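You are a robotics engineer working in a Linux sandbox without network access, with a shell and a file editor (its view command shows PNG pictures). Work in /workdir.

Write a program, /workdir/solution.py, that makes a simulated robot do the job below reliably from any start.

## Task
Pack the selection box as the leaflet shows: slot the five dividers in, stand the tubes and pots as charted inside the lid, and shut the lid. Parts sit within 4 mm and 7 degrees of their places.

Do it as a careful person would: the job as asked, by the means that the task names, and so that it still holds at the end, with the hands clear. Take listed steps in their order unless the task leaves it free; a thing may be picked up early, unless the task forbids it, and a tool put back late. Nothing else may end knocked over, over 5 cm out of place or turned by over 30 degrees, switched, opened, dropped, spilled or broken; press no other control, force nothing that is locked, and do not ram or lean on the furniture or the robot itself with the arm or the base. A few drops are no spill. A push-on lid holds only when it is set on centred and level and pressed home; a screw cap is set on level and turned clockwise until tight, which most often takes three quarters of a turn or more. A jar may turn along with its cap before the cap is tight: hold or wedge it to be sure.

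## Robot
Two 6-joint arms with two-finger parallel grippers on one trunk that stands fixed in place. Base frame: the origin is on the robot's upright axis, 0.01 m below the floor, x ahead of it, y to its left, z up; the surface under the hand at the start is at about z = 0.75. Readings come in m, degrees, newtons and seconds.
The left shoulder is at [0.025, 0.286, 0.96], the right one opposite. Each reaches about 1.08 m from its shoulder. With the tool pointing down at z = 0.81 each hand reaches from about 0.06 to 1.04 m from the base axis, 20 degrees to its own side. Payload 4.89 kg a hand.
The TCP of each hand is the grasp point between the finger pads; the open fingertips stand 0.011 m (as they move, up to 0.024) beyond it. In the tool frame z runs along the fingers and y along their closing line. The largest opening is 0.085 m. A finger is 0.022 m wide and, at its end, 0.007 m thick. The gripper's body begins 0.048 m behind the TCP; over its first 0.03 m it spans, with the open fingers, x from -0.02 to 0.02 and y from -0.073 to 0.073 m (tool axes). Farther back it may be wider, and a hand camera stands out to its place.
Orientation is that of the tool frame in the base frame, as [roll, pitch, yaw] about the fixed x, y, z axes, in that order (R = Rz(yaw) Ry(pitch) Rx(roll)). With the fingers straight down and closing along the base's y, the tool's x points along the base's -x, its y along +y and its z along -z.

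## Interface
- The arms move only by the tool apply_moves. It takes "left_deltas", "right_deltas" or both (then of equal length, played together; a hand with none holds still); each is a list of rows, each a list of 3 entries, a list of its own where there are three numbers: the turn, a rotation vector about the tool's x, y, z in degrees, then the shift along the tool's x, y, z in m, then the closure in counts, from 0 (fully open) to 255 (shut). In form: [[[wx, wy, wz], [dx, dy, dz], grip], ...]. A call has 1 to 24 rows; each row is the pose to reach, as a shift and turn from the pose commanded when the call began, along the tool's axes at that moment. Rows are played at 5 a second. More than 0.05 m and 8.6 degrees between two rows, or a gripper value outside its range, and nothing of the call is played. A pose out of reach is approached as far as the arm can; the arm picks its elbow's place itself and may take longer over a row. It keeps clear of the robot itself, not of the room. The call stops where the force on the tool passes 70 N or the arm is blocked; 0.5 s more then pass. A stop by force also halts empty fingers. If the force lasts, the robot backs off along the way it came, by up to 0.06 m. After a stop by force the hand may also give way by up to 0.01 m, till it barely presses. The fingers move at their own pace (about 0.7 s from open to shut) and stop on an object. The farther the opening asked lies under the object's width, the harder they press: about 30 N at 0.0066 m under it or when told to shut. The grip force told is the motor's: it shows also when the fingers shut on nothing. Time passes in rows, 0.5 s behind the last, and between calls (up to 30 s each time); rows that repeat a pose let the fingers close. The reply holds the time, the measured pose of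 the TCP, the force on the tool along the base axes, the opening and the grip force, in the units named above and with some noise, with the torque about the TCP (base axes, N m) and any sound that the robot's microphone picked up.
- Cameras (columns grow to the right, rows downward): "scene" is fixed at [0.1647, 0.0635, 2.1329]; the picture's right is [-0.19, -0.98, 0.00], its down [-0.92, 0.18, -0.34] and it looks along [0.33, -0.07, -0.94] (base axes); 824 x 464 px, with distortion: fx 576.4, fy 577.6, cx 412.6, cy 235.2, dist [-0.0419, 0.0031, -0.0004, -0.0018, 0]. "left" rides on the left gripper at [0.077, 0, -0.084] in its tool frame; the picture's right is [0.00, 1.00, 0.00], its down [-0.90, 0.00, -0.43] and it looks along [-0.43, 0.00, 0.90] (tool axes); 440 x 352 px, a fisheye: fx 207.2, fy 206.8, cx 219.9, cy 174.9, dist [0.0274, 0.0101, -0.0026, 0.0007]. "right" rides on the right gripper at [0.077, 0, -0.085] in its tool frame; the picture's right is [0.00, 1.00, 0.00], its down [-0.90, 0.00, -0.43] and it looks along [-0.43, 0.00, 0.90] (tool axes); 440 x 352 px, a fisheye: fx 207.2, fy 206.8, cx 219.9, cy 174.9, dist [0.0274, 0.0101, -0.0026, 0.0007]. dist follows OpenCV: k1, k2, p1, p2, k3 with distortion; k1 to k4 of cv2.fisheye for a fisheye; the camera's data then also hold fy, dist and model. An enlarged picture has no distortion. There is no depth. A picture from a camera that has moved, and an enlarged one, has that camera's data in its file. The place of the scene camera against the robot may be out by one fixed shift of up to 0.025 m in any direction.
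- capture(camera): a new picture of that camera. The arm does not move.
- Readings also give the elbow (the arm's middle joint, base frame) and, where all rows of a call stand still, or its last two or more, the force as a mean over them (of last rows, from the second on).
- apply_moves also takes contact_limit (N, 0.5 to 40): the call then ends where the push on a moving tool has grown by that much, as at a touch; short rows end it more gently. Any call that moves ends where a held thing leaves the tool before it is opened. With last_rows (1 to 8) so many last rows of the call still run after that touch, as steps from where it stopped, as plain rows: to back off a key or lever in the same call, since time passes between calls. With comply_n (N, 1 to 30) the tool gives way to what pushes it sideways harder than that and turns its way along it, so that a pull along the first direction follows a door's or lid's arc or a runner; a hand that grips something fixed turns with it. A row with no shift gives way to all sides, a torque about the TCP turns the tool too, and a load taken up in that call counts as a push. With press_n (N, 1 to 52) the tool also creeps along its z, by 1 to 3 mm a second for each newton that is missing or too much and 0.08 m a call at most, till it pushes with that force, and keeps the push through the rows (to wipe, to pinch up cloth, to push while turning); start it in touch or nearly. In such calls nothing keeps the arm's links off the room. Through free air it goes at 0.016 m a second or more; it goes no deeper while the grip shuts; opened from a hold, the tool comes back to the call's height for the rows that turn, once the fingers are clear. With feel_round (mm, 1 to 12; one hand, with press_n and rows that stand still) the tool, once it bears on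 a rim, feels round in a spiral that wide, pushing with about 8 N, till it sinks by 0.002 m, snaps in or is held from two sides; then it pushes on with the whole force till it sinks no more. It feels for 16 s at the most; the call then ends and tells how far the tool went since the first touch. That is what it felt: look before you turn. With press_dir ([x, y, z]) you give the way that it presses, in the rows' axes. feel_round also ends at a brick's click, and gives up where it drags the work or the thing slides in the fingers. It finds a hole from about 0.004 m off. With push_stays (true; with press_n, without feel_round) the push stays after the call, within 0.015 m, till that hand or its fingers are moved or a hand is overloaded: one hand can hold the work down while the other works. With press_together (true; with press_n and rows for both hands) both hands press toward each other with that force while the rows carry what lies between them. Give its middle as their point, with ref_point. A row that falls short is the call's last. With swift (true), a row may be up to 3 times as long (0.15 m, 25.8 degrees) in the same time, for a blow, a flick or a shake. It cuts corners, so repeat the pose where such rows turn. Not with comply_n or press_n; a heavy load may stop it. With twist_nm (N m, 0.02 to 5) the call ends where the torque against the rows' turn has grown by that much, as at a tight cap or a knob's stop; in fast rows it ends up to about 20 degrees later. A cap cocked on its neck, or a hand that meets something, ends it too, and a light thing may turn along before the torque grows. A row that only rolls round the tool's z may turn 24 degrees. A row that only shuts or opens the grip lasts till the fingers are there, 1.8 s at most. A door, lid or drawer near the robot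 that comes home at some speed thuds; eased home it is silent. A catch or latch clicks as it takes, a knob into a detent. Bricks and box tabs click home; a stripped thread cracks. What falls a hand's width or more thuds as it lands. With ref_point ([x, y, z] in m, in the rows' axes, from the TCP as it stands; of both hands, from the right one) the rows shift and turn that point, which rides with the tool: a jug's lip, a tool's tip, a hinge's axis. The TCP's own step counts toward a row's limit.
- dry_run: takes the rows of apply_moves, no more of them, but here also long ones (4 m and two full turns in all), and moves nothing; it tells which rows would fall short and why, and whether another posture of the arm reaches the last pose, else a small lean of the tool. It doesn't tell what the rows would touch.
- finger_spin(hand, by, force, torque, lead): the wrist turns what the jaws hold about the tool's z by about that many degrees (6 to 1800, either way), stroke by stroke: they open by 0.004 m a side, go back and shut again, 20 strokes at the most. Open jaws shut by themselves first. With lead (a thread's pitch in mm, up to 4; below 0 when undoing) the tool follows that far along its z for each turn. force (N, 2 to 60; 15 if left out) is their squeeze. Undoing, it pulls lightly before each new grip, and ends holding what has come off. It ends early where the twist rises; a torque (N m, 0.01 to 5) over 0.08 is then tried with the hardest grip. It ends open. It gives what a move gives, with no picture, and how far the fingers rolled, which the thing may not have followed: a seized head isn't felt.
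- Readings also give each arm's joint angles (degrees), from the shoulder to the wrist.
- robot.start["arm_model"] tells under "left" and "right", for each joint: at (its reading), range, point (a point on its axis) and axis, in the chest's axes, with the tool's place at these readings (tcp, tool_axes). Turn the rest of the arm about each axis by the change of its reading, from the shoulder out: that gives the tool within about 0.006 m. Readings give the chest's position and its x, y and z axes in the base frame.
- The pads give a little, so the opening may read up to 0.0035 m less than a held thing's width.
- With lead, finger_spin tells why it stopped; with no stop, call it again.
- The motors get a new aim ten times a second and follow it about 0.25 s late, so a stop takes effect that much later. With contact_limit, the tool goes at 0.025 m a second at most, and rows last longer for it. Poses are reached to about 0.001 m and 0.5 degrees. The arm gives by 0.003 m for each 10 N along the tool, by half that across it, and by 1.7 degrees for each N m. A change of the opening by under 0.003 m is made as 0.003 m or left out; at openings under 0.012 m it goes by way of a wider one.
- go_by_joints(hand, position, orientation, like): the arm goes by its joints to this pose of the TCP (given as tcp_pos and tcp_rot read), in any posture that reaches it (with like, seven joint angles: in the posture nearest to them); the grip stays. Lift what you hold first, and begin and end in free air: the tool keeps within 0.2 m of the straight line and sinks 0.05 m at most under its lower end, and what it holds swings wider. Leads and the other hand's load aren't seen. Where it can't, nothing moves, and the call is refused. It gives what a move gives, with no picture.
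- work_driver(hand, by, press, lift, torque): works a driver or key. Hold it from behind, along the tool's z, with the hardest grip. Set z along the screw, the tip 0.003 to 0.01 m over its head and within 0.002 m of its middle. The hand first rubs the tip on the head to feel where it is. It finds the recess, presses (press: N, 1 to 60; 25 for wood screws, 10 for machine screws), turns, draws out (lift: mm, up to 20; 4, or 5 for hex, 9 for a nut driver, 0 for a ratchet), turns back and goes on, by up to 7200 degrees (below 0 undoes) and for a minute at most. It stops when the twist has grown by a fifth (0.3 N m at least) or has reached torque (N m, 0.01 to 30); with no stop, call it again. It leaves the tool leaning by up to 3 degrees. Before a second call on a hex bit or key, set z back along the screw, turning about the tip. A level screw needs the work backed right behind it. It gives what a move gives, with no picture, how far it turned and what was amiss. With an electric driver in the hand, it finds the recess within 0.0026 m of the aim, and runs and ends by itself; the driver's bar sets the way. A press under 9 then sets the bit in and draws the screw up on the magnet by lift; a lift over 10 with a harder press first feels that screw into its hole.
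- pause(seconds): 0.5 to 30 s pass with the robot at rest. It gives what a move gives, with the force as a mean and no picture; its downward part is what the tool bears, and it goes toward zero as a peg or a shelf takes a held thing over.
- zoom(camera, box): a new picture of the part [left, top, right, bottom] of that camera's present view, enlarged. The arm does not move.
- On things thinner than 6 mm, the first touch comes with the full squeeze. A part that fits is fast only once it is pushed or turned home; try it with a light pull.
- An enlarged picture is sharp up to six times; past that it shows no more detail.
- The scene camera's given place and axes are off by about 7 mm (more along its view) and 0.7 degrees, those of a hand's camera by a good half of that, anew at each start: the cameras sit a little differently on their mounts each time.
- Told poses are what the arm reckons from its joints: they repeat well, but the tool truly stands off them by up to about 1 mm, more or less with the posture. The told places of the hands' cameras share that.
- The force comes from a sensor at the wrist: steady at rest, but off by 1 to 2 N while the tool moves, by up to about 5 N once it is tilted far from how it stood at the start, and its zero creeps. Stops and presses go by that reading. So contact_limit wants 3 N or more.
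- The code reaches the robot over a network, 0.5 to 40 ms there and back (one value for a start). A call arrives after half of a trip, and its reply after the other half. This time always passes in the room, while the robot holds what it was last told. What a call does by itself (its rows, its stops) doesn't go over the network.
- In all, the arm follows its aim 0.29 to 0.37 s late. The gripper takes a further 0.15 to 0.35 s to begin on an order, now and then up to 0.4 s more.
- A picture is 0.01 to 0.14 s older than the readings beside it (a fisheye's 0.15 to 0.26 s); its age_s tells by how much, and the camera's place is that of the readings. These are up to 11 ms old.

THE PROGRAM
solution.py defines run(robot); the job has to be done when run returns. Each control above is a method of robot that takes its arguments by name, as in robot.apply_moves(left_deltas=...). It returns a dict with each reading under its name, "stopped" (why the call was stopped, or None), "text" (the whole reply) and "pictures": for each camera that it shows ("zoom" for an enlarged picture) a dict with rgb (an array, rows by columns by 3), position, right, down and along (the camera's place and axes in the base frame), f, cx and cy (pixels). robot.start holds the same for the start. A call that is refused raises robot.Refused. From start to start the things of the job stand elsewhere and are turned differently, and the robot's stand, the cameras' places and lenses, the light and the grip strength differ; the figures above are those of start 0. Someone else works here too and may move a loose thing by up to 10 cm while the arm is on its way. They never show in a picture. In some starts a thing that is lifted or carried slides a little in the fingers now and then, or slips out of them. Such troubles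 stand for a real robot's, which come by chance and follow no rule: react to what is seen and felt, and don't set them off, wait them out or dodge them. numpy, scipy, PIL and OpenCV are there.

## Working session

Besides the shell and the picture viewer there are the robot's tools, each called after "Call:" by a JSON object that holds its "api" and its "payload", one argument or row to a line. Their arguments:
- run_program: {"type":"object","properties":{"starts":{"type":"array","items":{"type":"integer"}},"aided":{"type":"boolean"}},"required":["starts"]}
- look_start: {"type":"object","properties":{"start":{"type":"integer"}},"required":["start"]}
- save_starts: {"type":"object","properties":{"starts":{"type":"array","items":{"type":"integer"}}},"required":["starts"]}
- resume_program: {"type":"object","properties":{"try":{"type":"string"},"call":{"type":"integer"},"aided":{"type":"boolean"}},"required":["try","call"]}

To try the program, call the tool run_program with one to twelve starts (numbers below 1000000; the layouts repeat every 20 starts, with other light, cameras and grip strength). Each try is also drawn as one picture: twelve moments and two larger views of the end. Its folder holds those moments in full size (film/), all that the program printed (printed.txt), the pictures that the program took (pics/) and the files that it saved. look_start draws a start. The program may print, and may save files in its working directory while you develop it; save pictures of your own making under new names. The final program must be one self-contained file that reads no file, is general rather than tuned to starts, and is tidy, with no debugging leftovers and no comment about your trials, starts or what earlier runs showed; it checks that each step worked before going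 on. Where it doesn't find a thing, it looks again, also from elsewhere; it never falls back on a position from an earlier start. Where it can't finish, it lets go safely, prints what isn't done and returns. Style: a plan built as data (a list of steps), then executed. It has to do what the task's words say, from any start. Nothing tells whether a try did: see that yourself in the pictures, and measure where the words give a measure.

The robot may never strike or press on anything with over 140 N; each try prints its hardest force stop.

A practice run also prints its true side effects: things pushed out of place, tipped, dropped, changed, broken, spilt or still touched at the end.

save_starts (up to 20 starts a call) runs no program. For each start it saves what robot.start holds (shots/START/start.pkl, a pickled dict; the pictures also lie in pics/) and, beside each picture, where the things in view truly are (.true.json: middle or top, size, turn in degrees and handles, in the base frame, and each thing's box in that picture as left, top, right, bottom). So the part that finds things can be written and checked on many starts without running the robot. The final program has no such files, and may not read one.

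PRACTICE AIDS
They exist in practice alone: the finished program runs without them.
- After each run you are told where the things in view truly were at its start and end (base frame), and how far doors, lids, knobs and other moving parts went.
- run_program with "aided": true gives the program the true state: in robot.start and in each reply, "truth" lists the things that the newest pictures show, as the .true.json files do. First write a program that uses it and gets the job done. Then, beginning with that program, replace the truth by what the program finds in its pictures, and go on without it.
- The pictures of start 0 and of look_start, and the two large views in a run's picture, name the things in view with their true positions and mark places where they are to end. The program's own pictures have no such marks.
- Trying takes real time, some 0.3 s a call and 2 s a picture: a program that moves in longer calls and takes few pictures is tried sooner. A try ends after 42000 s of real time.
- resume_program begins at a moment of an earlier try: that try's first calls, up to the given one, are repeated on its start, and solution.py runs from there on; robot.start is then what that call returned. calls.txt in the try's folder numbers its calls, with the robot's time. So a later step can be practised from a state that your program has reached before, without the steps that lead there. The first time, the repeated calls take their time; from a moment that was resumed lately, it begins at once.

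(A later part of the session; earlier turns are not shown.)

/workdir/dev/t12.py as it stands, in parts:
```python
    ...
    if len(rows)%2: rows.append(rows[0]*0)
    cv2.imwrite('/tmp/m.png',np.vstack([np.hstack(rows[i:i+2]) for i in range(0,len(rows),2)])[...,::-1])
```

Call:
{"api": "run_program", "payload": {
  "starts": [200,201,202,203,204,205,206,207,208,209]
}}

```text
start 200: the program ran to its end; ended at 636 s after 378 calls; force stops 0; side effects: none; picture: runs/025_start200/film.png
truly, at the start (base frame, m): selection box middle [0.678, 0.041, 0.76], turned -65.0 degrees; long divider middle [0.593, 0.343, 0.766], turned -50.0 degrees; short divider middle [0.483, 0.331, 0.766], turned 40.0 degrees; short divider middle [0.509, 0.3, 0.766], turned 40.0 degrees; short divider middle [0.535, 0.268, 0.766], turned 40.0 degrees; short divider middle [0.562, 0.237, 0.766], turned 40.0 degrees; green straw tube middle [0.721, -0.143, 0.766], turned -11.0 degrees; purple straw tube middle [0.723, -0.264, 0.766], turned 171.0 degrees; red straw tube middle [0.786, -0.224, 0.766], turned 132.0 degrees; orange straw tube middle [0.503, -0.286, 0.766], turned -143.0 degrees; yellow straw tube middle [0.819, -0.113, 0.766], turned -83.0 degrees; red sherbet pot middle [0.661, -0.216, 0.765], turned -73.0 degrees; orange sherbet pot middle [0.952, -0.147, 0.765], turned -155.0 degrees; yellow sherbet pot middle [0.526, 0.015, 0.765], turned -107.0 degrees; green sherbet pot middle [0.533, 0.133, 0.765], turned -134.0 degrees; purple sherbet pot middle [0.644, -0.15, 0.765], turned 120.0 degrees
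truly, at the end (base frame, m): selection box middle [0.678, 0.04, 0.76], turned -65.0 degrees; long divider middle [0.678, 0.04, 0.762], turned -65.0 degrees; short divider middle [0.649, 0.104, 0.762], turned 25.0 degrees; short divider middle [0.669, 0.062, 0.762], turned 25.0 degrees; short divider middle [0.688, 0.019, 0.762], turned 25.0 degrees; short divider middle [0.708, -0.023, 0.762], turned 25.0 degrees; green straw tube middle [0.659, 0.135, 0.77], turned -16.0 degrees; purple straw tube middle [0.679, 0.093, 0.77], turned 166.0 degrees; red straw tube middle [0.699, 0.05, 0.77], turned 137.0 degrees; orange straw tube middle [0.719, 0.008, 0.77], turned -147.0 degrees; yellow straw tube middle [0.739, -0.034, 0.77], turned -88.0 degrees; red sherbet pot middle [0.618, 0.116, 0.769], turned -93.0 degrees; orange sherbet pot middle [0.638, 0.074, 0.769], turned -159.0 degrees; yellow sherbet pot middle [0.657, 0.031, 0.769], turned -112.0 degrees; green sherbet pot middle [0.677, -0.012, 0.769], turned -138.0 degrees; purple sherbet pot middle [0.697, -0.055, 0.769], turned 115.0 degrees
fill cell 3 of the back row: the fingers missed the red tube
The box is packed and shut.

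start 201: the program ran to its end; ended at 806 s after 450 calls; force stops 0; side effects: none; picture: runs/025_start201/film.png
truly, at the start (base frame, m): selection box middle [0.779, -0.068, 0.762], turned -94.0 degrees; long divider middle [0.821, 0.214, 0.768], turned -84.0 degrees; short divider middle [0.723, 0.266, 0.768], turned 6.0 degrees; short divider middle [0.727, 0.226, 0.768], turned 6.0 degrees; short divider middle [0.731, 0.185, 0.768], turned 6.0 degrees; short divider middle [0.735, 0.144, 0.768], turned 6.0 degrees; green straw tube middle [0.845, -0.368, 0.768], turned -123.0 degrees; purple straw tube middle [0.649, -0.255, 0.768], turned 81.0 degrees; red straw tube middle [0.844, -0.258, 0.768], turned -89.0 degrees; orange straw tube middle [0.608, -0.327, 0.768], turned -92.0 degrees; yellow straw tube middle [0.924, -0.097, 0.768], turned 116.0 degrees; red sherbet pot middle [0.953, -0.163, 0.768], turned -124.0 degrees; orange sherbet pot middle [0.895, 0.095, 0.768], turned -71.0 degrees; yellow sherbet pot middle [0.992, -0.305, 0.768], turned -71.0 degrees; purple sherbet pot middle [0.653, -0.004, 0.768], turned -83.0 degrees; divider holder middle [0.759, 0.208, 0.754], turned -84.0 degrees
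truly, at the end (base frame, m): selection box middle [0.749, -0.082, 0.762], turned -84.0 degrees; long divider middle [0.749, -0.082, 0.764], turned -84.0 degrees; short divider middle [0.742, -0.011, 0.764], turned 6.0 degrees; short divider middle [0.747, -0.058, 0.764], turned 6.0 degrees; short divider middle [0.751, -0.105, 0.764], turned 5.0 degrees; short divider middle [0.756, -0.152, 0.764], turned 6.0 degrees; green straw tube middle [0.764, 0.014, 0.772], turned -115.0 degrees; purple straw tube middle [0.769, -0.033, 0.772], turned 86.0 degrees; red straw tube middle [0.773, -0.08, 0.772], turned -99.0 degrees; orange straw tube middle [0.777, -0.126, 0.772], turned -64.0 degrees; orange sherbet pot middle [0.722, -0.037, 0.772], turned -35.0 degrees; purple sherbet pot middle [0.735, -0.177, 0.772], turned -77.0 degrees
truly, parts that move: selection box lid turns from 0 (shut) to 112 (open) degrees: 112 at the start, -0 to 125 on the way, -0 at the end
fill cell 4 of the back row: the orange tube slipped out of the fingers
The box is packed and shut.

start 202: the program ran to its end; ended at 877 s after 484 calls; force stops 0; side effects: none; picture: runs/025_start202/film.png
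truly, at the start (base frame, m): selection box middle [0.653, 0.06, 0.758], turned -79.0 degrees; long divider middle [0.547, 0.343, 0.764], turned -53.0 degrees; short divider middle [0.436, 0.336, 0.764], turned 37.0 degrees; short divider middle [0.461, 0.304, 0.764], turned 37.0 degrees; short divider middle [0.486, 0.271, 0.764], turned 37.0 degrees; short divider middle [0.511, 0.239, 0.764], turned 37.0 degrees; green straw tube middle [0.51, -0.242, 0.764], turned -156.0 degrees; purple straw tube middle [0.767, -0.154, 0.764], turned 12.0 degrees; red straw tube middle [0.685, -0.105, 0.764], turned 90.0 degrees; orange straw tube middle [0.644, -0.212, 0.764], turned 16.0 degrees; yellow straw tube middle [0.723, -0.258, 0.764], turned -147.0 degrees; red sherbet pot middle [0.546, -0.176, 0.764], turned -127.0 degrees; yellow sherbet pot middle [0.897, -0.176, 0.764], turned 119.0 degrees; green sherbet pot middle [0.796, -0.21, 0.764], turned 39.0 degrees; purple sherbet pot middle [0.943, -0.229, 0.764], turned -27.0 degrees; powder hopper middle [0.775, -0.402, 0.78], turned 12.0 degrees
truly, at the end (base frame, m): selection box middle [0.65, 0.063, 0.758], turned -79.0 degrees; long divider middle [0.65, 0.062, 0.76], turned -79.0 degrees; short divider middle [0.636, 0.132, 0.76], turned 11.0 degrees; short divider middle [0.646, 0.085, 0.76], turned 11.0 degrees; short divider middle [0.654, 0.039, 0.76], turned 11.0 degrees; short divider middle [0.663, -0.006, 0.76], turned 11.0 degrees; green straw tube middle [0.655, 0.157, 0.768], turned -160.0 degrees; purple straw tube middle [0.664, 0.113, 0.768], turned 24.0 degrees; red straw tube middle [0.673, 0.066, 0.768], turned -33.0 degrees; orange straw tube middle [0.682, 0.021, 0.768], turned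 64.0 degrees; yellow straw tube middle [0.691, -0.025, 0.768], turned -151.0 degrees; red sherbet pot middle [0.609, 0.15, 0.768], turned -131.0 degrees; yellow sherbet pot middle [0.626, 0.058, 0.768], turned 116.0 degrees; green sherbet pot middle [0.635, 0.012, 0.768], turned 34.0 degrees; purple sherbet pot middle [0.644, -0.034, 0.768], turned -31.0 degrees; teal t-shirt middle [0.461, 0.706, 0.744], its own corners (two of the hem, then the upper outer ends) [[0.243, 0.475, 0.744], [0.17, 0.833, 0.745], [0.531, 1.0, 0.745], [0.641, 0.462, 0.745]], the middle of its top edge [0.681, 0.751, 0.744], 100% lying open
truly, parts that move: selection box lid turns from 0 (shut) to 112 (open) degrees: 113.4 at the start, -0 to 114.2 on the way, -0 at the end
fill cell 3 of the back row: the fingers missed the red tube
fill cell 3 of the back row: the red tube slipped out of the fingers
fill cell 4 of the back row: the orange tube slipped out of the fingers
The box is packed and shut.

start 203: the program ran to its end; ended at 673 s after 391 calls; force stops 0; side effects: none; picture: runs/025_start203/film.png
truly, at the start (base frame, m): selection box middle [0.627, -0.108, 0.761], turned 3.0 degrees; long divider middle [0.664, 0.139, 0.767], turned -64.0 degrees; short divider middle [0.554, 0.153, 0.767], turned 26.0 degrees; short divider middle [0.572, 0.116, 0.767], turned 26.0 degrees; short divider middle [0.591, 0.08, 0.767], turned 26.0 degrees; short divider middle [0.609, 0.043, 0.767], turned 26.0 degrees; green straw tube middle [0.57, -0.193, 0.767], turned -89.0 degrees; purple straw tube middle [0.764, 0.091, 0.767], turned 180.0 degrees; red straw tube middle [0.834, -0.294, 0.767], turned -168.0 degrees; orange straw tube middle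 [0.788, -0.206, 0.767], turned -19.0 degrees; yellow straw tube middle [0.887, -0.048, 0.767], turned -90.0 degrees; red sherbet pot middle [0.648, -0.368, 0.766], turned 158.0 degrees; orange sherbet pot middle [0.68, -0.224, 0.766], turned -35.0 degrees; yellow sherbet pot middle [0.587, -0.312, 0.766], turned 95.0 degrees; green sherbet pot middle [0.794, -0.397, 0.766], turned 162.0 degrees; purple sherbet pot middle [0.855, -0.174, 0.766], turned -115.0 degrees
truly, at the end (base frame, m): selection box middle [0.627, -0.106, 0.761], turned 2.0 degrees; long divider middle [0.627, -0.106, 0.763], turned 2.0 degrees; short divider middle [0.557, -0.108, 0.763], turned 92.0 degrees; short divider middle [0.632, -0.245, 0.759], turned -88.0 degrees; short divider middle [0.65, -0.106, 0.763], turned 92.0 degrees; short divider middle [0.697, -0.104, 0.763], turned 92.0 degrees; green straw tube middle [0.533, -0.086, 0.771], turned -87.0 degrees; purple straw tube middle [0.58, -0.085, 0.771], turned -179.0 degrees; red straw tube middle [0.626, -0.082, 0.771], turned -166.0 degrees; orange straw tube middle [0.674, -0.081, 0.771], turned -17.0 degrees; yellow straw tube middle [0.72, -0.079, 0.771], turned -103.0 degrees; red sherbet pot middle [0.534, -0.132, 0.77], turned 160.0 degrees; orange sherbet pot middle [0.581, -0.131, 0.77], turned -34.0 degrees; yellow sherbet pot middle [0.628, -0.13, 0.77], turned 96.0 degrees; green sherbet pot middle [0.675, -0.128, 0.77], turned 164.0 degrees
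The box is packed and shut.

start 204: the program ran to its end; ended at 656 s after 381 calls; force stops 0; side effects: none; picture: runs/025_start204/film.png
truly, at the start (base frame, m): selection box middle [0.497, 0.032, 0.762], turned -1.0 degrees; long divider middle [0.716, 0.283, 0.768], turned -63.0 degrees; short divider middle [0.606, 0.296, 0.768], turned 27.0 degrees; short divider middle [0.625, 0.259, 0.768], turned 27.0 degrees; short divider middle [0.644, 0.223, 0.768], turned 27.0 degrees; short divider middle [0.662, 0.186, 0.768], turned 27.0 degrees; green straw tube middle [0.614, -0.132, 0.768], turned -76.0 degrees; purple straw tube middle [0.837, -0.226, 0.768], turned 83.0 degrees; red straw tube middle [0.746, -0.204, 0.768], turned -165.0 degrees; orange straw tube middle [0.534, -0.346, 0.768], turned 107.0 degrees; yellow straw tube middle [0.531, -0.192, 0.768], turned 159.0 degrees; red sherbet pot middle [0.671, -0.179, 0.768], turned -73.0 degrees; orange sherbet pot middle [0.924, -0.207, 0.768], turned 64.0 degrees; yellow sherbet pot middle [0.696, -0.008, 0.768], turned 121.0 degrees; green sherbet pot middle [0.818, -0.104, 0.768], turned -122.0 degrees; purple sherbet pot middle [0.718, -0.082, 0.768], turned 7.0 degrees
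truly, at the end (base frame, m): selection box middle [0.497, 0.033, 0.762], turned -1.0 degrees; long divider middle [0.497, 0.033, 0.764], turned -1.0 degrees; short divider middle [0.427, 0.034, 0.764], turned 89.0 degrees; short divider middle [0.474, 0.034, 0.764], turned 89.0 degrees; short divider middle [0.521, 0.032, 0.764], turned 89.0 degrees; short divider middle [0.568, 0.031, 0.764], turned 89.0 degrees; green straw tube middle [0.404, 0.058, 0.772], turned -77.0 degrees; purple straw tube middle [0.451, 0.058, 0.772], turned 81.0 degrees; red straw tube middle [0.498, 0.057, 0.772], turned -165.0 degrees; orange straw tube middle [0.545, 0.056, 0.772], turned 106.0 degrees; yellow straw tube middle [0.592, 0.055, 0.772], turned 158.0 degrees; red sherbet pot middle [0.403, 0.012, 0.772], turned -75.0 degrees; yellow sherbet pot middle [0.497, 0.01, 0.772], turned 120.0 degrees; purple sherbet pot middle [0.591, 0.007, 0.772], turned 5.0 degrees; teal t-shirt middle [0.512, 0.688, 0.749], its own corners (two of the hem, then the upper outer ends) [[0.283, 0.468, 0.748], [0.228, 0.829, 0.749], [0.596, 0.979, 0.749], [0.68, 0.436, 0.749]], the middle of its top edge [0.733, 0.722, 0.748], 100% lying open
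The box is packed and shut.

start 205: the program ran to its end; ended at 730 s after 417 calls; force stops 0; side effects: none; picture: runs/025_start205/film.png
truly, at the start (base frame, m): selection box middle [0.588, 0.039, 0.765], turned -57.0 degrees; long divider middle [0.704, 0.313, 0.771], turned -71.0 degrees; short divider middle [0.597, 0.342, 0.771], turned 19.0 degrees; short divider middle [0.61, 0.303, 0.771], turned 19.0 degrees; short divider middle [0.623, 0.264, 0.771], turned 19.0 degrees; short divider middle [0.636, 0.225, 0.771], turned 19.0 degrees; green straw tube middle [0.789, -0.209, 0.771], turned 162.0 degrees; purple straw tube middle [0.802, -0.003, 0.771], turned 89.0 degrees; red straw tube middle [0.588, -0.245, 0.771], turned 23.0 degrees; orange straw tube middle [0.81, -0.059, 0.771], turned -88.0 degrees; yellow straw tube middle [0.581, -0.141, 0.771], turned -83.0 degrees; red sherbet pot middle [0.94, -0.142, 0.77], turned -6.0 degrees; orange sherbet pot middle [0.889, -0.245, 0.77], turned -124.0 degrees; yellow sherbet pot middle [0.775, -0.15, 0.77], turned -87.0 degrees; green sherbet pot middle [0.738, 0.001, 0.77], turned 20.0 degrees; purple sherbet pot middle [0.713, -0.236, 0.77], turned -93.0 degrees
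truly, at the end (base frame, m): selection box middle [0.589, 0.039, 0.765], turned -57.0 degrees; long divider middle [0.589, 0.039, 0.767], turned -57.0 degrees; short divider middle [0.55, 0.098, 0.767], turned 33.0 degrees; short divider middle [0.576, 0.059, 0.767], turned 33.0 degrees; short divider middle [0.602, 0.02, 0.767], turned 33.0 degrees; short divider middle [0.627, -0.02, 0.767], turned 33.0 degrees; green straw tube middle [0.557, 0.13, 0.775], turned -150.0 degrees; purple straw tube middle [0.583, 0.091, 0.775], turned 137.0 degrees; red straw tube middle [0.609, 0.053, 0.775], turned 26.0 degrees; orange straw tube middle [0.634, 0.013, 0.775], turned -84.0 degrees; yellow straw tube middle [0.66, -0.026, 0.775], turned -80.0 degrees; red sherbet pot middle [0.519, 0.105, 0.774], turned -17.0 degrees; orange sherbet pot middle [0.544, 0.065, 0.774], turned -122.0 degrees; yellow sherbet pot middle [0.569, 0.026, 0.774], turned -84.0 degrees; green sherbet pot middle [0.594, -0.012, 0.774], turned -5.0 degrees; purple sherbet pot middle [0.621, -0.052, 0.774], turned -90.0 degrees
The box is packed and shut.

start 206: the program ran to its end; ended at 647 s after 376 calls; force stops 0; side effects: none; picture: runs/025_start206/film.png
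truly, at the start (base frame, m): selection box middle [0.622, 0.04, 0.753], turned 95.0 degrees; long divider middle [0.709, 0.317, 0.759], turned -88.0 degrees; short divider middle [0.615, 0.375, 0.759], turned 2.0 degrees; short divider middle [0.616, 0.334, 0.759], turned 2.0 degrees; short divider middle [0.618, 0.293, 0.759], turned 2.0 degrees; short divider middle [0.619, 0.252, 0.759], turned 2.0 degrees; green straw tube middle [0.759, 0.081, 0.759], turned 18.0 degrees; purple straw tube middle [0.664, -0.223, 0.759], turned -103.0 degrees; red straw tube middle [0.84, 0.027, 0.759], turned 32.0 degrees; orange straw tube middle [0.73, -0.294, 0.759], turned -142.0 degrees; yellow straw tube middle [0.663, -0.299, 0.759], turned 111.0 degrees; red sherbet pot middle [0.832, -0.27, 0.759], turned -103.0 degrees; orange sherbet pot middle [0.556, -0.22, 0.759], turned 64.0 degrees; yellow sherbet pot middle [0.725, -0.078, 0.759], turned -14.0 degrees; green sherbet pot middle [0.771, -0.137, 0.759], turned -117.0 degrees; purple sherbet pot middle [0.462, -0.046, 0.759], turned -176.0 degrees
truly, at the end (base frame, m): selection box middle [0.622, 0.04, 0.753], turned 95.0 degrees; long divider middle [0.622, 0.04, 0.755], turned -85.0 degrees; short divider middle [0.627, -0.03, 0.755], turned 5.0 degrees; short divider middle [0.624, 0.017, 0.755], turned 5.0 degrees; short divider middle [0.619, 0.063, 0.755], turned 5.0 degrees; short divider middle [0.615, 0.11, 0.755], turned 5.0 degrees; green straw tube middle [0.606, -0.056, 0.763], turned 23.0 degrees; purple straw tube middle [0.602, -0.009, 0.763], turned -98.0 degrees; red straw tube middle [0.597, 0.038, 0.763], turned 37.0 degrees; orange straw tube middle [0.594, 0.085, 0.763], turned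 -137.0 degrees; yellow straw tube middle [0.59, 0.131, 0.763], turned 116.0 degrees; red sherbet pot middle [0.653, -0.051, 0.763], turned -98.0 degrees; orange sherbet pot middle [0.649, -0.005, 0.763], turned 70.0 degrees; yellow sherbet pot middle [0.646, 0.043, 0.763], turned -9.0 degrees; green sherbet pot middle [0.641, 0.089, 0.763], turned -112.0 degrees; purple sherbet pot middle [0.637, 0.135, 0.763], turned 159.0 degrees
The box is packed and shut.

start 207: the program ran to its end; ended at 684 s after 387 calls; force stops 0; side effects: none; picture: runs/025_start207/film.png
truly, at the start (base frame, m): selection box middle [0.741, 0.078, 0.757], turned -76.0 degrees; long divider middle [0.734, 0.396, 0.763], turned -48.0 degrees; short divider middle [0.625, 0.38, 0.763], turned 42.0 degrees; short divider middle [0.653, 0.349, 0.763], turned 42.0 degrees; short divider middle [0.68, 0.319, 0.763], turned 42.0 degrees; short divider middle [0.708, 0.289, 0.763], turned 42.0 degrees; green straw tube middle [0.739, -0.255, 0.763], turned -80.0 degrees; purple straw tube middle [0.968, 0.051, 0.763], turned -138.0 degrees; red straw tube middle [0.812, -0.184, 0.763], turned -161.0 degrees; orange straw tube middle [0.718, -0.102, 0.763], turned 133.0 degrees; yellow straw tube middle [0.916, -0.039, 0.763], turned 127.0 degrees; red sherbet pot middle [0.66, -0.097, 0.762], turned -88.0 degrees; orange sherbet pot middle [0.871, 0.057, 0.762], turned 27.0 degrees; yellow sherbet pot middle [1.016, -0.083, 0.762], turned -92.0 degrees; green sherbet pot middle [0.636, 0.072, 0.762], turned 79.0 degrees; purple sherbet pot middle [0.856, -0.133, 0.762], turned 79.0 degrees
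truly, at the end (base frame, m): selection box middle [0.741, 0.078, 0.757], turned -77.0 degrees; long divider middle [0.741, 0.078, 0.759], turned -77.0 degrees; short divider middle [0.725, 0.146, 0.759], turned 13.0 degrees; short divider middle [0.736, 0.1, 0.759], turned 14.0 degrees; short divider middle [0.746, 0.055, 0.759], turned 13.0 degrees; short divider middle [0.758, 0.009, 0.759], turned 13.0 degrees; green straw tube middle [0.742, 0.174, 0.767], turned -82.0 degrees; red straw tube middle [0.764, 0.083, 0.767], turned -177.0 degrees; orange straw tube middle [0.774, 0.038, 0.767], turned -169.0 degrees; red sherbet pot middle [0.696, 0.163, 0.766], turned -90.0 degrees; green sherbet pot middle [0.729, 0.026, 0.766], turned 77.0 degrees; purple sherbet pot middle [0.74, -0.019, 0.766], turned 77.0 degrees; teal t-shirt middle [0.542, 0.755, 0.743], its own corners (two of the hem, then the upper outer ends) [[0.338, 0.512, 0.743], [0.244, 0.865, 0.743], [0.595, 1.053, 0.743], [0.736, 0.522, 0.743]], the middle of its top edge [0.759, 0.813, 0.742], 100% lying open
The box is packed and shut.

start 208: the program ran to its end; ended at 700 s after 400 calls; force stops 0; side effects: none; picture: runs/025_start208/film.png
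truly, at the start (base frame, m): selection box middle [0.715, 0.085, 0.755], turned 53.0 degrees; long divider middle [0.896, 0.349, 0.761], turned -104.0 degrees; short divider middle [0.821, 0.431, 0.761], turned -14.0 degrees; short divider middle [0.812, 0.391, 0.761], turned -14.0 degrees; short divider middle [0.802, 0.351, 0.761], turned -14.0 degrees; short divider middle [0.793, 0.311, 0.761], turned -14.0 degrees; green straw tube middle [0.697, -0.139, 0.761], turned -140.0 degrees; purple straw tube middle [0.978, -0.187, 0.761], turned 177.0 degrees; red straw tube middle [0.977, -0.239, 0.761], turned 177.0 degrees; orange straw tube middle [0.755, -0.159, 0.761], turned 20.0 degrees; yellow straw tube middle [0.783, -0.214, 0.761], turned -104.0 degrees; red sherbet pot middle [0.589, -0.1, 0.761], turned -173.0 degrees; orange sherbet pot middle [0.602, -0.243, 0.761], turned -124.0 degrees; yellow sherbet pot middle [0.859, -0.154, 0.761], turned 170.0 degrees; green sherbet pot middle [0.89, -0.09, 0.761], turned -33.0 degrees; purple sherbet pot middle [0.865, -0.007, 0.761], turned -105.0 degrees
truly, at the end (base frame, m): selection box middle [0.714, 0.086, 0.755], turned 53.0 degrees; long divider middle [0.714, 0.086, 0.757], turned -127.0 degrees; short divider middle [0.7, 0.068, 0.757], turned -37.0 degrees; short divider middle [0.728, 0.105, 0.757], turned -37.0 degrees; short divider middle [0.756, 0.143, 0.757], turned -37.0 degrees; green straw tube middle [0.639, 0.025, 0.765], turned -146.0 degrees; orange straw tube middle [0.724, 0.138, 0.765], turned 43.0 degrees; yellow straw tube middle [0.753, 0.176, 0.765], turned -95.0 degrees; red sherbet pot middle [0.677, -0.003, 0.765], turned -179.0 degrees; orange sherbet pot middle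 [0.706, 0.035, 0.765], turned -132.0 degrees; yellow sherbet pot middle [0.733, 0.072, 0.765], turned 164.0 degrees
The box is packed and shut.

start 209: the program ran to its end; ended at 608 s after 371 calls; force stops 0; side effects: none; picture: runs/025_start209/film.png
truly, at the start (base frame, m): selection box middle [0.753, -0.045, 0.758], turned -87.0 degrees; long divider middle [0.792, 0.224, 0.764], turned -89.0 degrees; short divider middle [0.699, 0.284, 0.764], turned 1.0 degrees; short divider middle [0.699, 0.243, 0.764], turned 1.0 degrees; short divider middle [0.7, 0.202, 0.764], turned 1.0 degrees; short divider middle [0.7, 0.161, 0.764], turned 1.0 degrees; green straw tube middle [0.916, -0.297, 0.764], turned 115.0 degrees; purple straw tube middle [0.548, -0.317, 0.764], turned 8.0 degrees; red straw tube middle [0.543, -0.001, 0.764], turned 141.0 degrees; orange straw tube middle [0.648, -0.178, 0.764], turned -149.0 degrees; yellow straw tube middle [0.658, -0.268, 0.764], turned -26.0 degrees; red sherbet pot middle [0.943, -0.182, 0.763], turned -76.0 degrees; orange sherbet pot middle [0.57, -0.154, 0.763], turned 54.0 degrees; yellow sherbet pot middle [0.821, -0.223, 0.763], turned 77.0 degrees; green sherbet pot middle [0.729, -0.227, 0.763], turned -17.0 degrees; purple sherbet pot middle [0.827, -0.283, 0.763], turned 62.0 degrees
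truly, at the end (base frame, m): selection box middle [0.754, -0.043, 0.758], turned -87.0 degrees; long divider middle [0.754, -0.043, 0.76], turned -87.0 degrees; short divider middle [0.75, 0.028, 0.76], turned 3.0 degrees; short divider middle [0.753, -0.02, 0.76], turned 3.0 degrees; short divider middle [0.755, -0.066, 0.76], turned 3.0 degrees; short divider middle [0.758, -0.113, 0.76], turned 3.0 degrees; green straw tube middle [0.773, 0.052, 0.768], turned 118.0 degrees; purple straw tube middle [0.775, 0.005, 0.768], turned 11.0 degrees; red straw tube middle [0.777, -0.041, 0.768], turned 144.0 degrees; orange straw tube middle [0.78, -0.089, 0.768], turned -146.0 degrees; yellow straw tube middle [0.781, -0.135, 0.768], turned -23.0 degrees; red sherbet pot middle [0.725, 0.048, 0.767], turned -89.0 degrees; orange sherbet pot middle [0.729, 0.003, 0.767], turned 57.0 degrees; yellow sherbet pot middle [0.732, -0.044, 0.767], turned 66.0 degrees; green sherbet pot middle [0.734, -0.09, 0.767], turned -15.0 degrees; purple sherbet pot middle [0.736, -0.137, 0.767], turned 64.0 degrees
The box is packed and shut.
```

View /workdir/runs/025_start203/film.png

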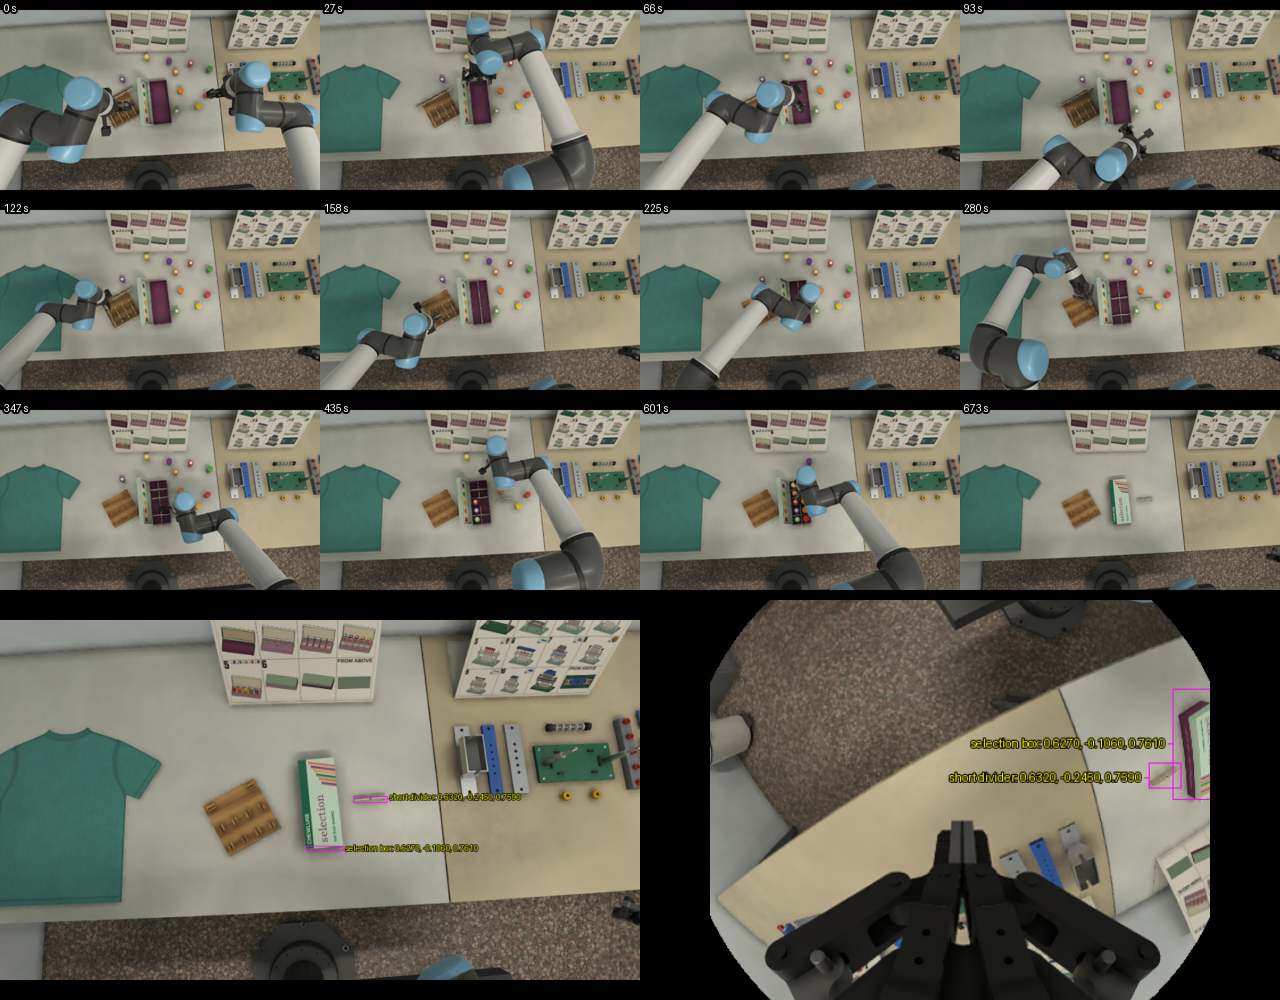

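```bash
cd /workdir && ls runs/025_start203 runs/025_start203/film; ls runs/025_start203/pics | tr '\n' ' '
```

```text
runs/025_start203:
calls.txt
film
film.png
pics
printed.txt
solution.py

runs/025_start203/film:
00_0s.png
01_27s.png
02_66s.png
03_93s.png
04_122s.png
05_158s.png
06_225s.png
07_280s.png
08_347s.png
09_435s.png
10_601s.png
11_673s.png
000_left.json 000_left.png 000_right.json 000_right.png 000_scene.json 000_scene.png 005_zoom.json 005_zoom.png 008_zoom.json 008_zoom.png 015_zoom.json 015_zoom.png 019_zoom.json 019_zoom.png 022_zoom.json 022_zoom.png 026_zoom.json 026_zoom.png 030_zoom.json 030_zoom.png 038_zoom.json 038_zoom.png 042_zoom.json 042_zoom.png 045_zoom.json 045_zoom.png 049_zoom.json 049_zoom.png 053_zoom.json 053_zoom.png 056_zoom.json 056_zoom.png 062_zoom.json 062_zoom.png 065_zoom.json 065_zoom.png 069_zoom.json 069_zoom.png 073_zoom.json 073_zoom.png 079_zoom.json 079_zoom.png 084_zoom.json 084_zoom.png 092_zoom.json 092_zoom.png 094_zoom.json 094_zoom.png 102_zoom.json 102_zoom.png 111_zoom.json 111_zoom.png 118_zoom.json 118_zoom.png 120_zoom.json 120_zoom.png 129_zoom.json 129_zoom.png 136_zoom.json 136_zoom.png 143_zoom.json 143_zoom.png 145_zoom.json 145_zoom.png 153_zoom.json 153_zoom.png 160_zoom.json 160_zoom.png 163_zoom.json 163_zoom.png 170_zoom.json 170_zoom.png 172_zoom.json 172_zoom.png 180_zoom.json 180_zoom.png 187_zoom.json 187_zoom.png 190_zoom.json 190_zoom.png 201_zoom.json 201_zoom.png 203_zoom.json 203_zoom.png 213_zoom.json 213_zoom.png 215_zoom.json 215_zoom.png 223_zoom.json 223_zoom.png 229_zoom.json 229_zoom.png 236_zoom.json 236_zoom.png 238_zoom.json 238_zoom.png 245_zoom.json 245_zoom.png 249_zoom.json 249_zoom.png 252_zoom.json 252_zoom.png 259_zoom.json 259_zoom.png 261_zoom.json 261_zoom.png 268_zoom.json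 268_zoom.png 271_zoom.json 271_zoom.png 278_zoom.json 278_zoom.png 280_zoom.json 280_zoom.png 287_zoom.json 287_zoom.png 291_zoom.json 291_zoom.png 297_zoom.json 297_zoom.png 299_zoom.json 299_zoom.png 307_zoom.json 307_zoom.png 310_zoom.json 310_zoom.png 316_zoom.json 316_zoom.png 318_zoom.json 318_zoom.png 326_zoom.json 326_zoom.png 329_zoom.json 329_zoom.png 335_zoom.json 335_zoom.png 337_zoom.json 337_zoom.png 345_zoom.json 345_zoom.png 348_zoom.json 348_zoom.png 354_zoom.json 354_zoom.png 356_zoom.json 356_zoom.png 364_zoom.json 364_zoom.png 367_zoom.json 367_zoom.png 373_zoom.json 373_zoom.png 375_zoom.json 375_zoom.png 383_zoom.json 383_zoom.png 386_zoom.json 386_zoom.png 392_zoom.json 392_zoom.png 394_zoom.json 394_zoom.png 402_zoom.json 402_zoom.png 405_zoom.json 405_zoom.png 411_zoom.json 411_zoom.png 413_zoom.json 413_zoom.png 421_zoom.json 421_zoom.png 424_zoom.json 424_zoom.png 427_zoom.json 427_zoom.png 436_zoom.json 436_zoom.png 
```

```bash
cd /workdir && cat > dev/sheet.py <<'E'
import sys,cv2,numpy as np,glob
d=sys.argv[1]; ims=[]; W=int(sys.argv[2])
for n in sys.argv[3:]:
    f=glob.glob(f'runs/{d}/pics/{int(n):03d}_*.png')[0]; im=cv2.imread(f); s=W/max(im.shape[:2]); im=cv2.resize(im,None,fx=s,fy=s,interpolation=cv2.INTER_AREA)
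    c=np.zeros((W,W,3),np.uint8); c[:im.shape[0],:im.shape[1]]=im[:W,:W]; cv2.putText(c,n,(4,18),0,.6,(0,255,255),2); ims.append(c)
k=1280//W
while len(ims)%k: ims.append(ims[0]*0)
cv2.imwrite('/tmp/m.png',np.vstack([np.hstack(ims[i:i+k]) for i in range(0,len(ims),k)]))
E
python3 dev/sheet.py 025_start203 320 153 160 163 170 172 180 187 190 201 203 213 215; grep -n zoom runs/025_start203/calls.txt | sed -n 26,42p | tr '\n' ';'
```

```text
105:105 184.2 s zoom;111:111 196.6 s zoom;117:117 208.8 s zoom;119:119 209.8 s zoom;126:126 220.6 s zoom;132:132 229.7 s zoom;135:135 236.0 s zoom;141:141 248.2 s zoom;143:143 249.2 s zoom;150:150 259.9 s zoom;156:156 269.1 s zoom;159:159 275.6 s zoom;168:168 299.6 s zoom;170:170 300.6 s zoom;179:179 320.0 s zoom;181:181 321.0 s zoom;188:188 331.6 s zoom;
```

View /tmp/m.png

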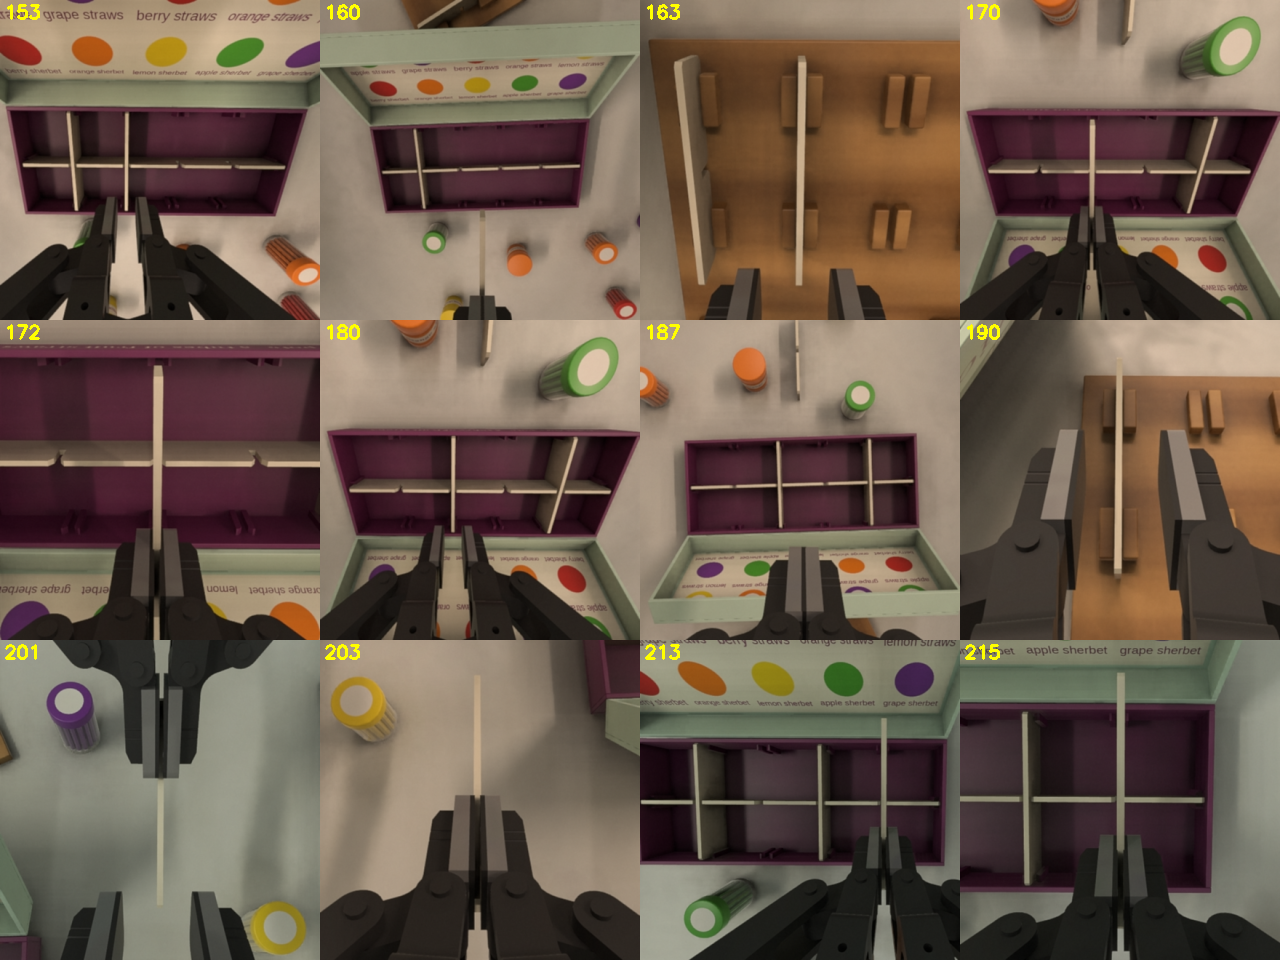

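```bash
cd /workdir && sed -n 96,112p runs/025_start203/calls.txt | tr '\n' ';'; echo; sed -n 117,133p runs/025_start203/calls.txt | tr '\n' ';'; cat > solution.py <<'E'
def run(robot):
    r = robot.start
    print([l for l in r["text"].split("\n") if l.startswith(("left_tcp", "left_ft", "left_gr", "left_fi", "stopped"))])
    r = robot.zoom(camera="left", box=[160, 160, 280, 280])
    print([(t["name"], t["centre"], t.get("tilt")) for t in r.get("truth", []) if "divider" in t["name"]])
E
```

```text
96 172.3 s pause;97 172.3 s zoom;98 173.8 s apply_moves;99 174.8 s pause;100 177.3 s apply_moves;101 179.4 s apply_moves;102 181.4 s apply_moves;103 183.2 s apply_moves;104 184.2 s pause;105 184.2 s zoom;106 185.8 s apply_moves;107 188.5 s apply_moves;108 190.2 s apply_moves;109 195.6 s apply_moves;110 196.6 s pause;111 196.6 s zoom;112 199.5 s apply_moves;
117 208.8 s zoom;118 209.8 s pause;119 209.8 s zoom;120 211.3 s apply_moves;121 212.3 s pause;122 216.2 s apply_moves;123 217.7 s apply_moves;124 219.6 s apply_moves;125 220.6 s pause;126 220.6 s zoom;127 222.1 s apply_moves;128 224.8 s apply_moves;129 226.5 s apply_moves;130 228.7 s apply_moves;131 229.7 s pause;132 229.7 s zoom;133 235.0 s apply_moves;
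```

Call:
{"api": "resume_program", "payload": {
  "try": "025_start203",
  "call": 128,
  "aided": true
}}

```text
start 203: the program ran to its end; ended at 225 s after 1 calls; force stops 0; side effects: gift long is still touched; gift short1 is still touched; picture: runs/026_start203/film.png
truly, at the start (base frame, m): selection box middle [0.627, -0.108, 0.761], turned 3.0 degrees; long divider middle [0.664, 0.139, 0.767], turned -64.0 degrees; short divider middle [0.554, 0.153, 0.767], turned 26.0 degrees; short divider middle [0.572, 0.116, 0.767], turned 26.0 degrees; short divider middle [0.591, 0.08, 0.767], turned 26.0 degrees; short divider middle [0.609, 0.043, 0.767], turned 26.0 degrees; green straw tube middle [0.57, -0.193, 0.767], turned -89.0 degrees; purple straw tube middle [0.764, 0.091, 0.767], turned 180.0 degrees; red straw tube middle [0.834, -0.294, 0.767], turned -168.0 degrees; orange straw tube middle [0.788, -0.206, 0.767], turned -19.0 degrees; yellow straw tube middle [0.887, -0.048, 0.767], turned -90.0 degrees; red sherbet pot middle [0.648, -0.368, 0.766], turned 158.0 degrees; orange sherbet pot middle [0.68, -0.224, 0.766], turned -35.0 degrees; yellow sherbet pot middle [0.587, -0.312, 0.766], turned 95.0 degrees; green sherbet pot middle [0.794, -0.397, 0.766], turned 162.0 degrees; purple sherbet pot middle [0.855, -0.174, 0.766], turned -115.0 degrees
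truly, at the end (base frame, m): selection box middle [0.627, -0.106, 0.761], turned 2.0 degrees; long divider middle [0.628, -0.105, 0.763], turned 2.0 degrees; short divider middle [0.558, -0.108, 0.763], turned 92.0 degrees; short divider middle [0.604, -0.106, 0.763], turned 92.0 degrees; short divider middle [0.59, 0.08, 0.767], turned 26.0 degrees; short divider middle [0.608, 0.043, 0.767], turned 26.0 degrees; green straw tube middle [0.57, -0.193, 0.767], turned -89.0 degrees; purple straw tube middle [0.764, 0.091, 0.767], turned 180.0 degrees; red straw tube middle [0.834, -0.294, 0.767], turned -168.0 degrees; orange straw tube middle [0.788, -0.206, 0.767], turned -19.0 degrees; yellow straw tube middle [0.887, -0.048, 0.767], turned -90.0 degrees; red sherbet pot middle [0.648, -0.368, 0.766], turned 158.0 degrees; orange sherbet pot middle [0.68, -0.224, 0.766], turned -35.0 degrees; yellow sherbet pot middle [0.587, -0.312, 0.766], turned 95.0 degrees; green sherbet pot middle [0.794, -0.397, 0.766], turned 162.0 degrees; purple sherbet pot middle [0.855, -0.174, 0.766], turned -115.0 degrees
['left_tcp_pos: [0.6047, -0.1093, 0.8015]', 'left_tcp_rot: [-180.0, -7.3, 92.5]', 'left_ft_force: [0.2, 0.3, 2.1]', 'left_gripper_width: 0.0', 'left_finger_force: 13.2']
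[('long divider', [0.628, -0.105, 0.763], 0), ('short divider', [0.558, -0.108, 0.763], 0), ('short divider', [0.604, -0.106, 0.763], 0), ('short divider', [0.59, 0.08, 0.767], 0), ('short divider', [0.608, 0.043, 0.767], 0)]
```

Call:
{"api": "resume_program", "payload": {
  "try": "025_start203",
  "call": 129,
  "aided": true
}}

```text
start 203: the program ran to its end; ended at 226 s after 1 calls; force stops 0; side effects: gift short1 is still touched; picture: runs/027_start203/film.png
truly, at the start (base frame, m): selection box middle [0.627, -0.108, 0.761], turned 3.0 degrees; long divider middle [0.664, 0.139, 0.767], turned -64.0 degrees; short divider middle [0.554, 0.153, 0.767], turned 26.0 degrees; short divider middle [0.572, 0.116, 0.767], turned 26.0 degrees; short divider middle [0.591, 0.08, 0.767], turned 26.0 degrees; short divider middle [0.609, 0.043, 0.767], turned 26.0 degrees; green straw tube middle [0.57, -0.193, 0.767], turned -89.0 degrees; purple straw tube middle [0.764, 0.091, 0.767], turned 180.0 degrees; red straw tube middle [0.834, -0.294, 0.767], turned -168.0 degrees; orange straw tube middle [0.788, -0.206, 0.767], turned -19.0 degrees; yellow straw tube middle [0.887, -0.048, 0.767], turned -90.0 degrees; red sherbet pot middle [0.648, -0.368, 0.766], turned 158.0 degrees; orange sherbet pot middle [0.68, -0.224, 0.766], turned -35.0 degrees; yellow sherbet pot middle [0.587, -0.312, 0.766], turned 95.0 degrees; green sherbet pot middle [0.794, -0.397, 0.766], turned 162.0 degrees; purple sherbet pot middle [0.855, -0.174, 0.766], turned -115.0 degrees
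truly, at the end (base frame, m): selection box middle [0.627, -0.106, 0.761], turned 2.0 degrees; long divider middle [0.628, -0.105, 0.763], turned 2.0 degrees; short divider middle [0.558, -0.108, 0.763], turned 92.0 degrees; short divider middle [0.604, -0.106, 0.798], turned 92.0 degrees; short divider middle [0.59, 0.08, 0.767], turned 26.0 degrees; short divider middle [0.608, 0.043, 0.767], turned 26.0 degrees; green straw tube middle [0.57, -0.193, 0.767], turned -89.0 degrees; purple straw tube middle [0.764, 0.091, 0.767], turned 180.0 degrees; red straw tube middle [0.834, -0.294, 0.767], turned -168.0 degrees; orange straw tube middle [0.788, -0.206, 0.767], turned -19.0 degrees; yellow straw tube middle [0.887, -0.048, 0.767], turned -90.0 degrees; red sherbet pot middle [0.648, -0.368, 0.766], turned 158.0 degrees; orange sherbet pot middle [0.68, -0.224, 0.766], turned -35.0 degrees; yellow sherbet pot middle [0.587, -0.312, 0.766], turned 95.0 degrees; green sherbet pot middle [0.794, -0.397, 0.766], turned 162.0 degrees; purple sherbet pot middle [0.855, -0.174, 0.766], turned -115.0 degrees
['left_tcp_pos: [0.6046, -0.1092, 0.8368]', 'left_tcp_rot: [-179.9, -7.3, 92.5]', 'left_ft_force: [0.0, -0.4, -1.1]', 'left_gripper_width: 0.0', 'left_finger_force: 13.2']
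[('long divider', [0.628, -0.105, 0.763], 0), ('short divider', [0.558, -0.108, 0.763], 0), ('short divider', [0.604, -0.106, 0.798], 0), ('short divider', [0.59, 0.08, 0.767], 0), ('short divider', [0.608, 0.043, 0.767], 0)]
```

```bash
cd /workdir && for r in 200 202; do ls runs/025_start$r/pics | grep png | sed 's/_zoom.png//' | tr '\n' ' '; echo; done; grep -n "missed\|gripped True" runs/01[34]_*/log.txt | cut -c1-150 | head
```

```text
000_left.png 000_right.png 000_scene.png 005 009 014 018 021 025 029 037 040 044 048 051 055 059 063 066 072 075 080 088 090 098 105 113 115 124 131 138 140 148 157 164 166 174 180 187 189 197 204 210 212 220 225 231 233 241 244 252 255 262 264 271 274 281 283 291 294 300 302 310 313 320 322 329 333 341 343 350 354 360 362 369 373 379 381 388 392 398 400 407 410 413 422 
000_left.png 000_right.png 000_scene.png 005 009 014 018 021 025 029 036 039 043 047 050 054 058 061 065 070 074 081 085 092 094 102 109 117 119 127 134 141 143 151 157 164 166 174 181 188 190 197 204 211 213 221 224 231 233 240 244 251 254 261 264 267 271 274 281 290 296 305 311 313 320 324 331 334 337 341 344 350 359 365 367 375 379 386 388 395 398 404 406 414 417 421 431 434 436 444 447 453 455 462 467 473 475 482 485 492 494 501 505 511 513 521 524 527 535 
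runs/013_start101/log.txt:276:[395] FAIL fill cell 4 of the front row the fingers missed the green pot
```

```bash
cd /workdir && python3 dev/sheet.py 025_start200 256 244 252 255 262 264 && cp /tmp/m.png /tmp/a.png && python3 dev/sheet.py 025_start202 256 244 251 254 261 264 267 271 274 281 290 && python3 -c "
import cv2,numpy as np
cv2.imwrite('/tmp/m.png',np.vstack([cv2.imread('/tmp/a.png'),cv2.imread('/tmp/m.png')]))"; sed -n 203,222p runs/025_start200/calls.txt | tr '\n' ';'; echo;  sed -n 200,228p runs/025_start202/calls.txt | tr '\n' ';'
```

```text
203 341.1 s apply_moves;204 342.9 s apply_moves;205 344.0 s pause;206 344.0 s zoom;207 348.4 s apply_moves;208 349.4 s pause;209 349.4 s zoom;210 352.3 s apply_moves;211 354.0 s apply_moves;212 355.7 s apply_moves;213 357.6 s apply_moves;214 359.8 s apply_moves;215 360.8 s pause;216 360.8 s zoom;217 364.1 s apply_moves;218 365.1 s pause;219 365.2 s zoom;220 367.9 s apply_moves;221 370.2 s apply_moves;222 372.1 s apply_moves;
200 340.0 s pause;201 343.7 s apply_moves;202 345.4 s apply_moves;203 347.3 s apply_moves;204 348.3 s pause;205 348.4 s zoom;206 354.0 s apply_moves;207 355.0 s pause;208 355.1 s zoom;209 357.8 s apply_moves;210 359.5 s apply_moves;211 361.2 s apply_moves;212 363.1 s apply_moves;213 365.4 s apply_moves;214 366.4 s pause;215 366.4 s zoom;216 371.4 s apply_moves;217 372.4 s pause;218 372.5 s zoom;219 375.4 s apply_moves;220 377.6 s apply_moves;221 379.6 s apply_moves;222 381.9 s apply_moves;223 382.9 s pause;224 382.9 s zoom;225 385.7 s apply_moves;226 386.7 s pause;227 386.7 s zoom;228 391.4 s apply_moves;
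```

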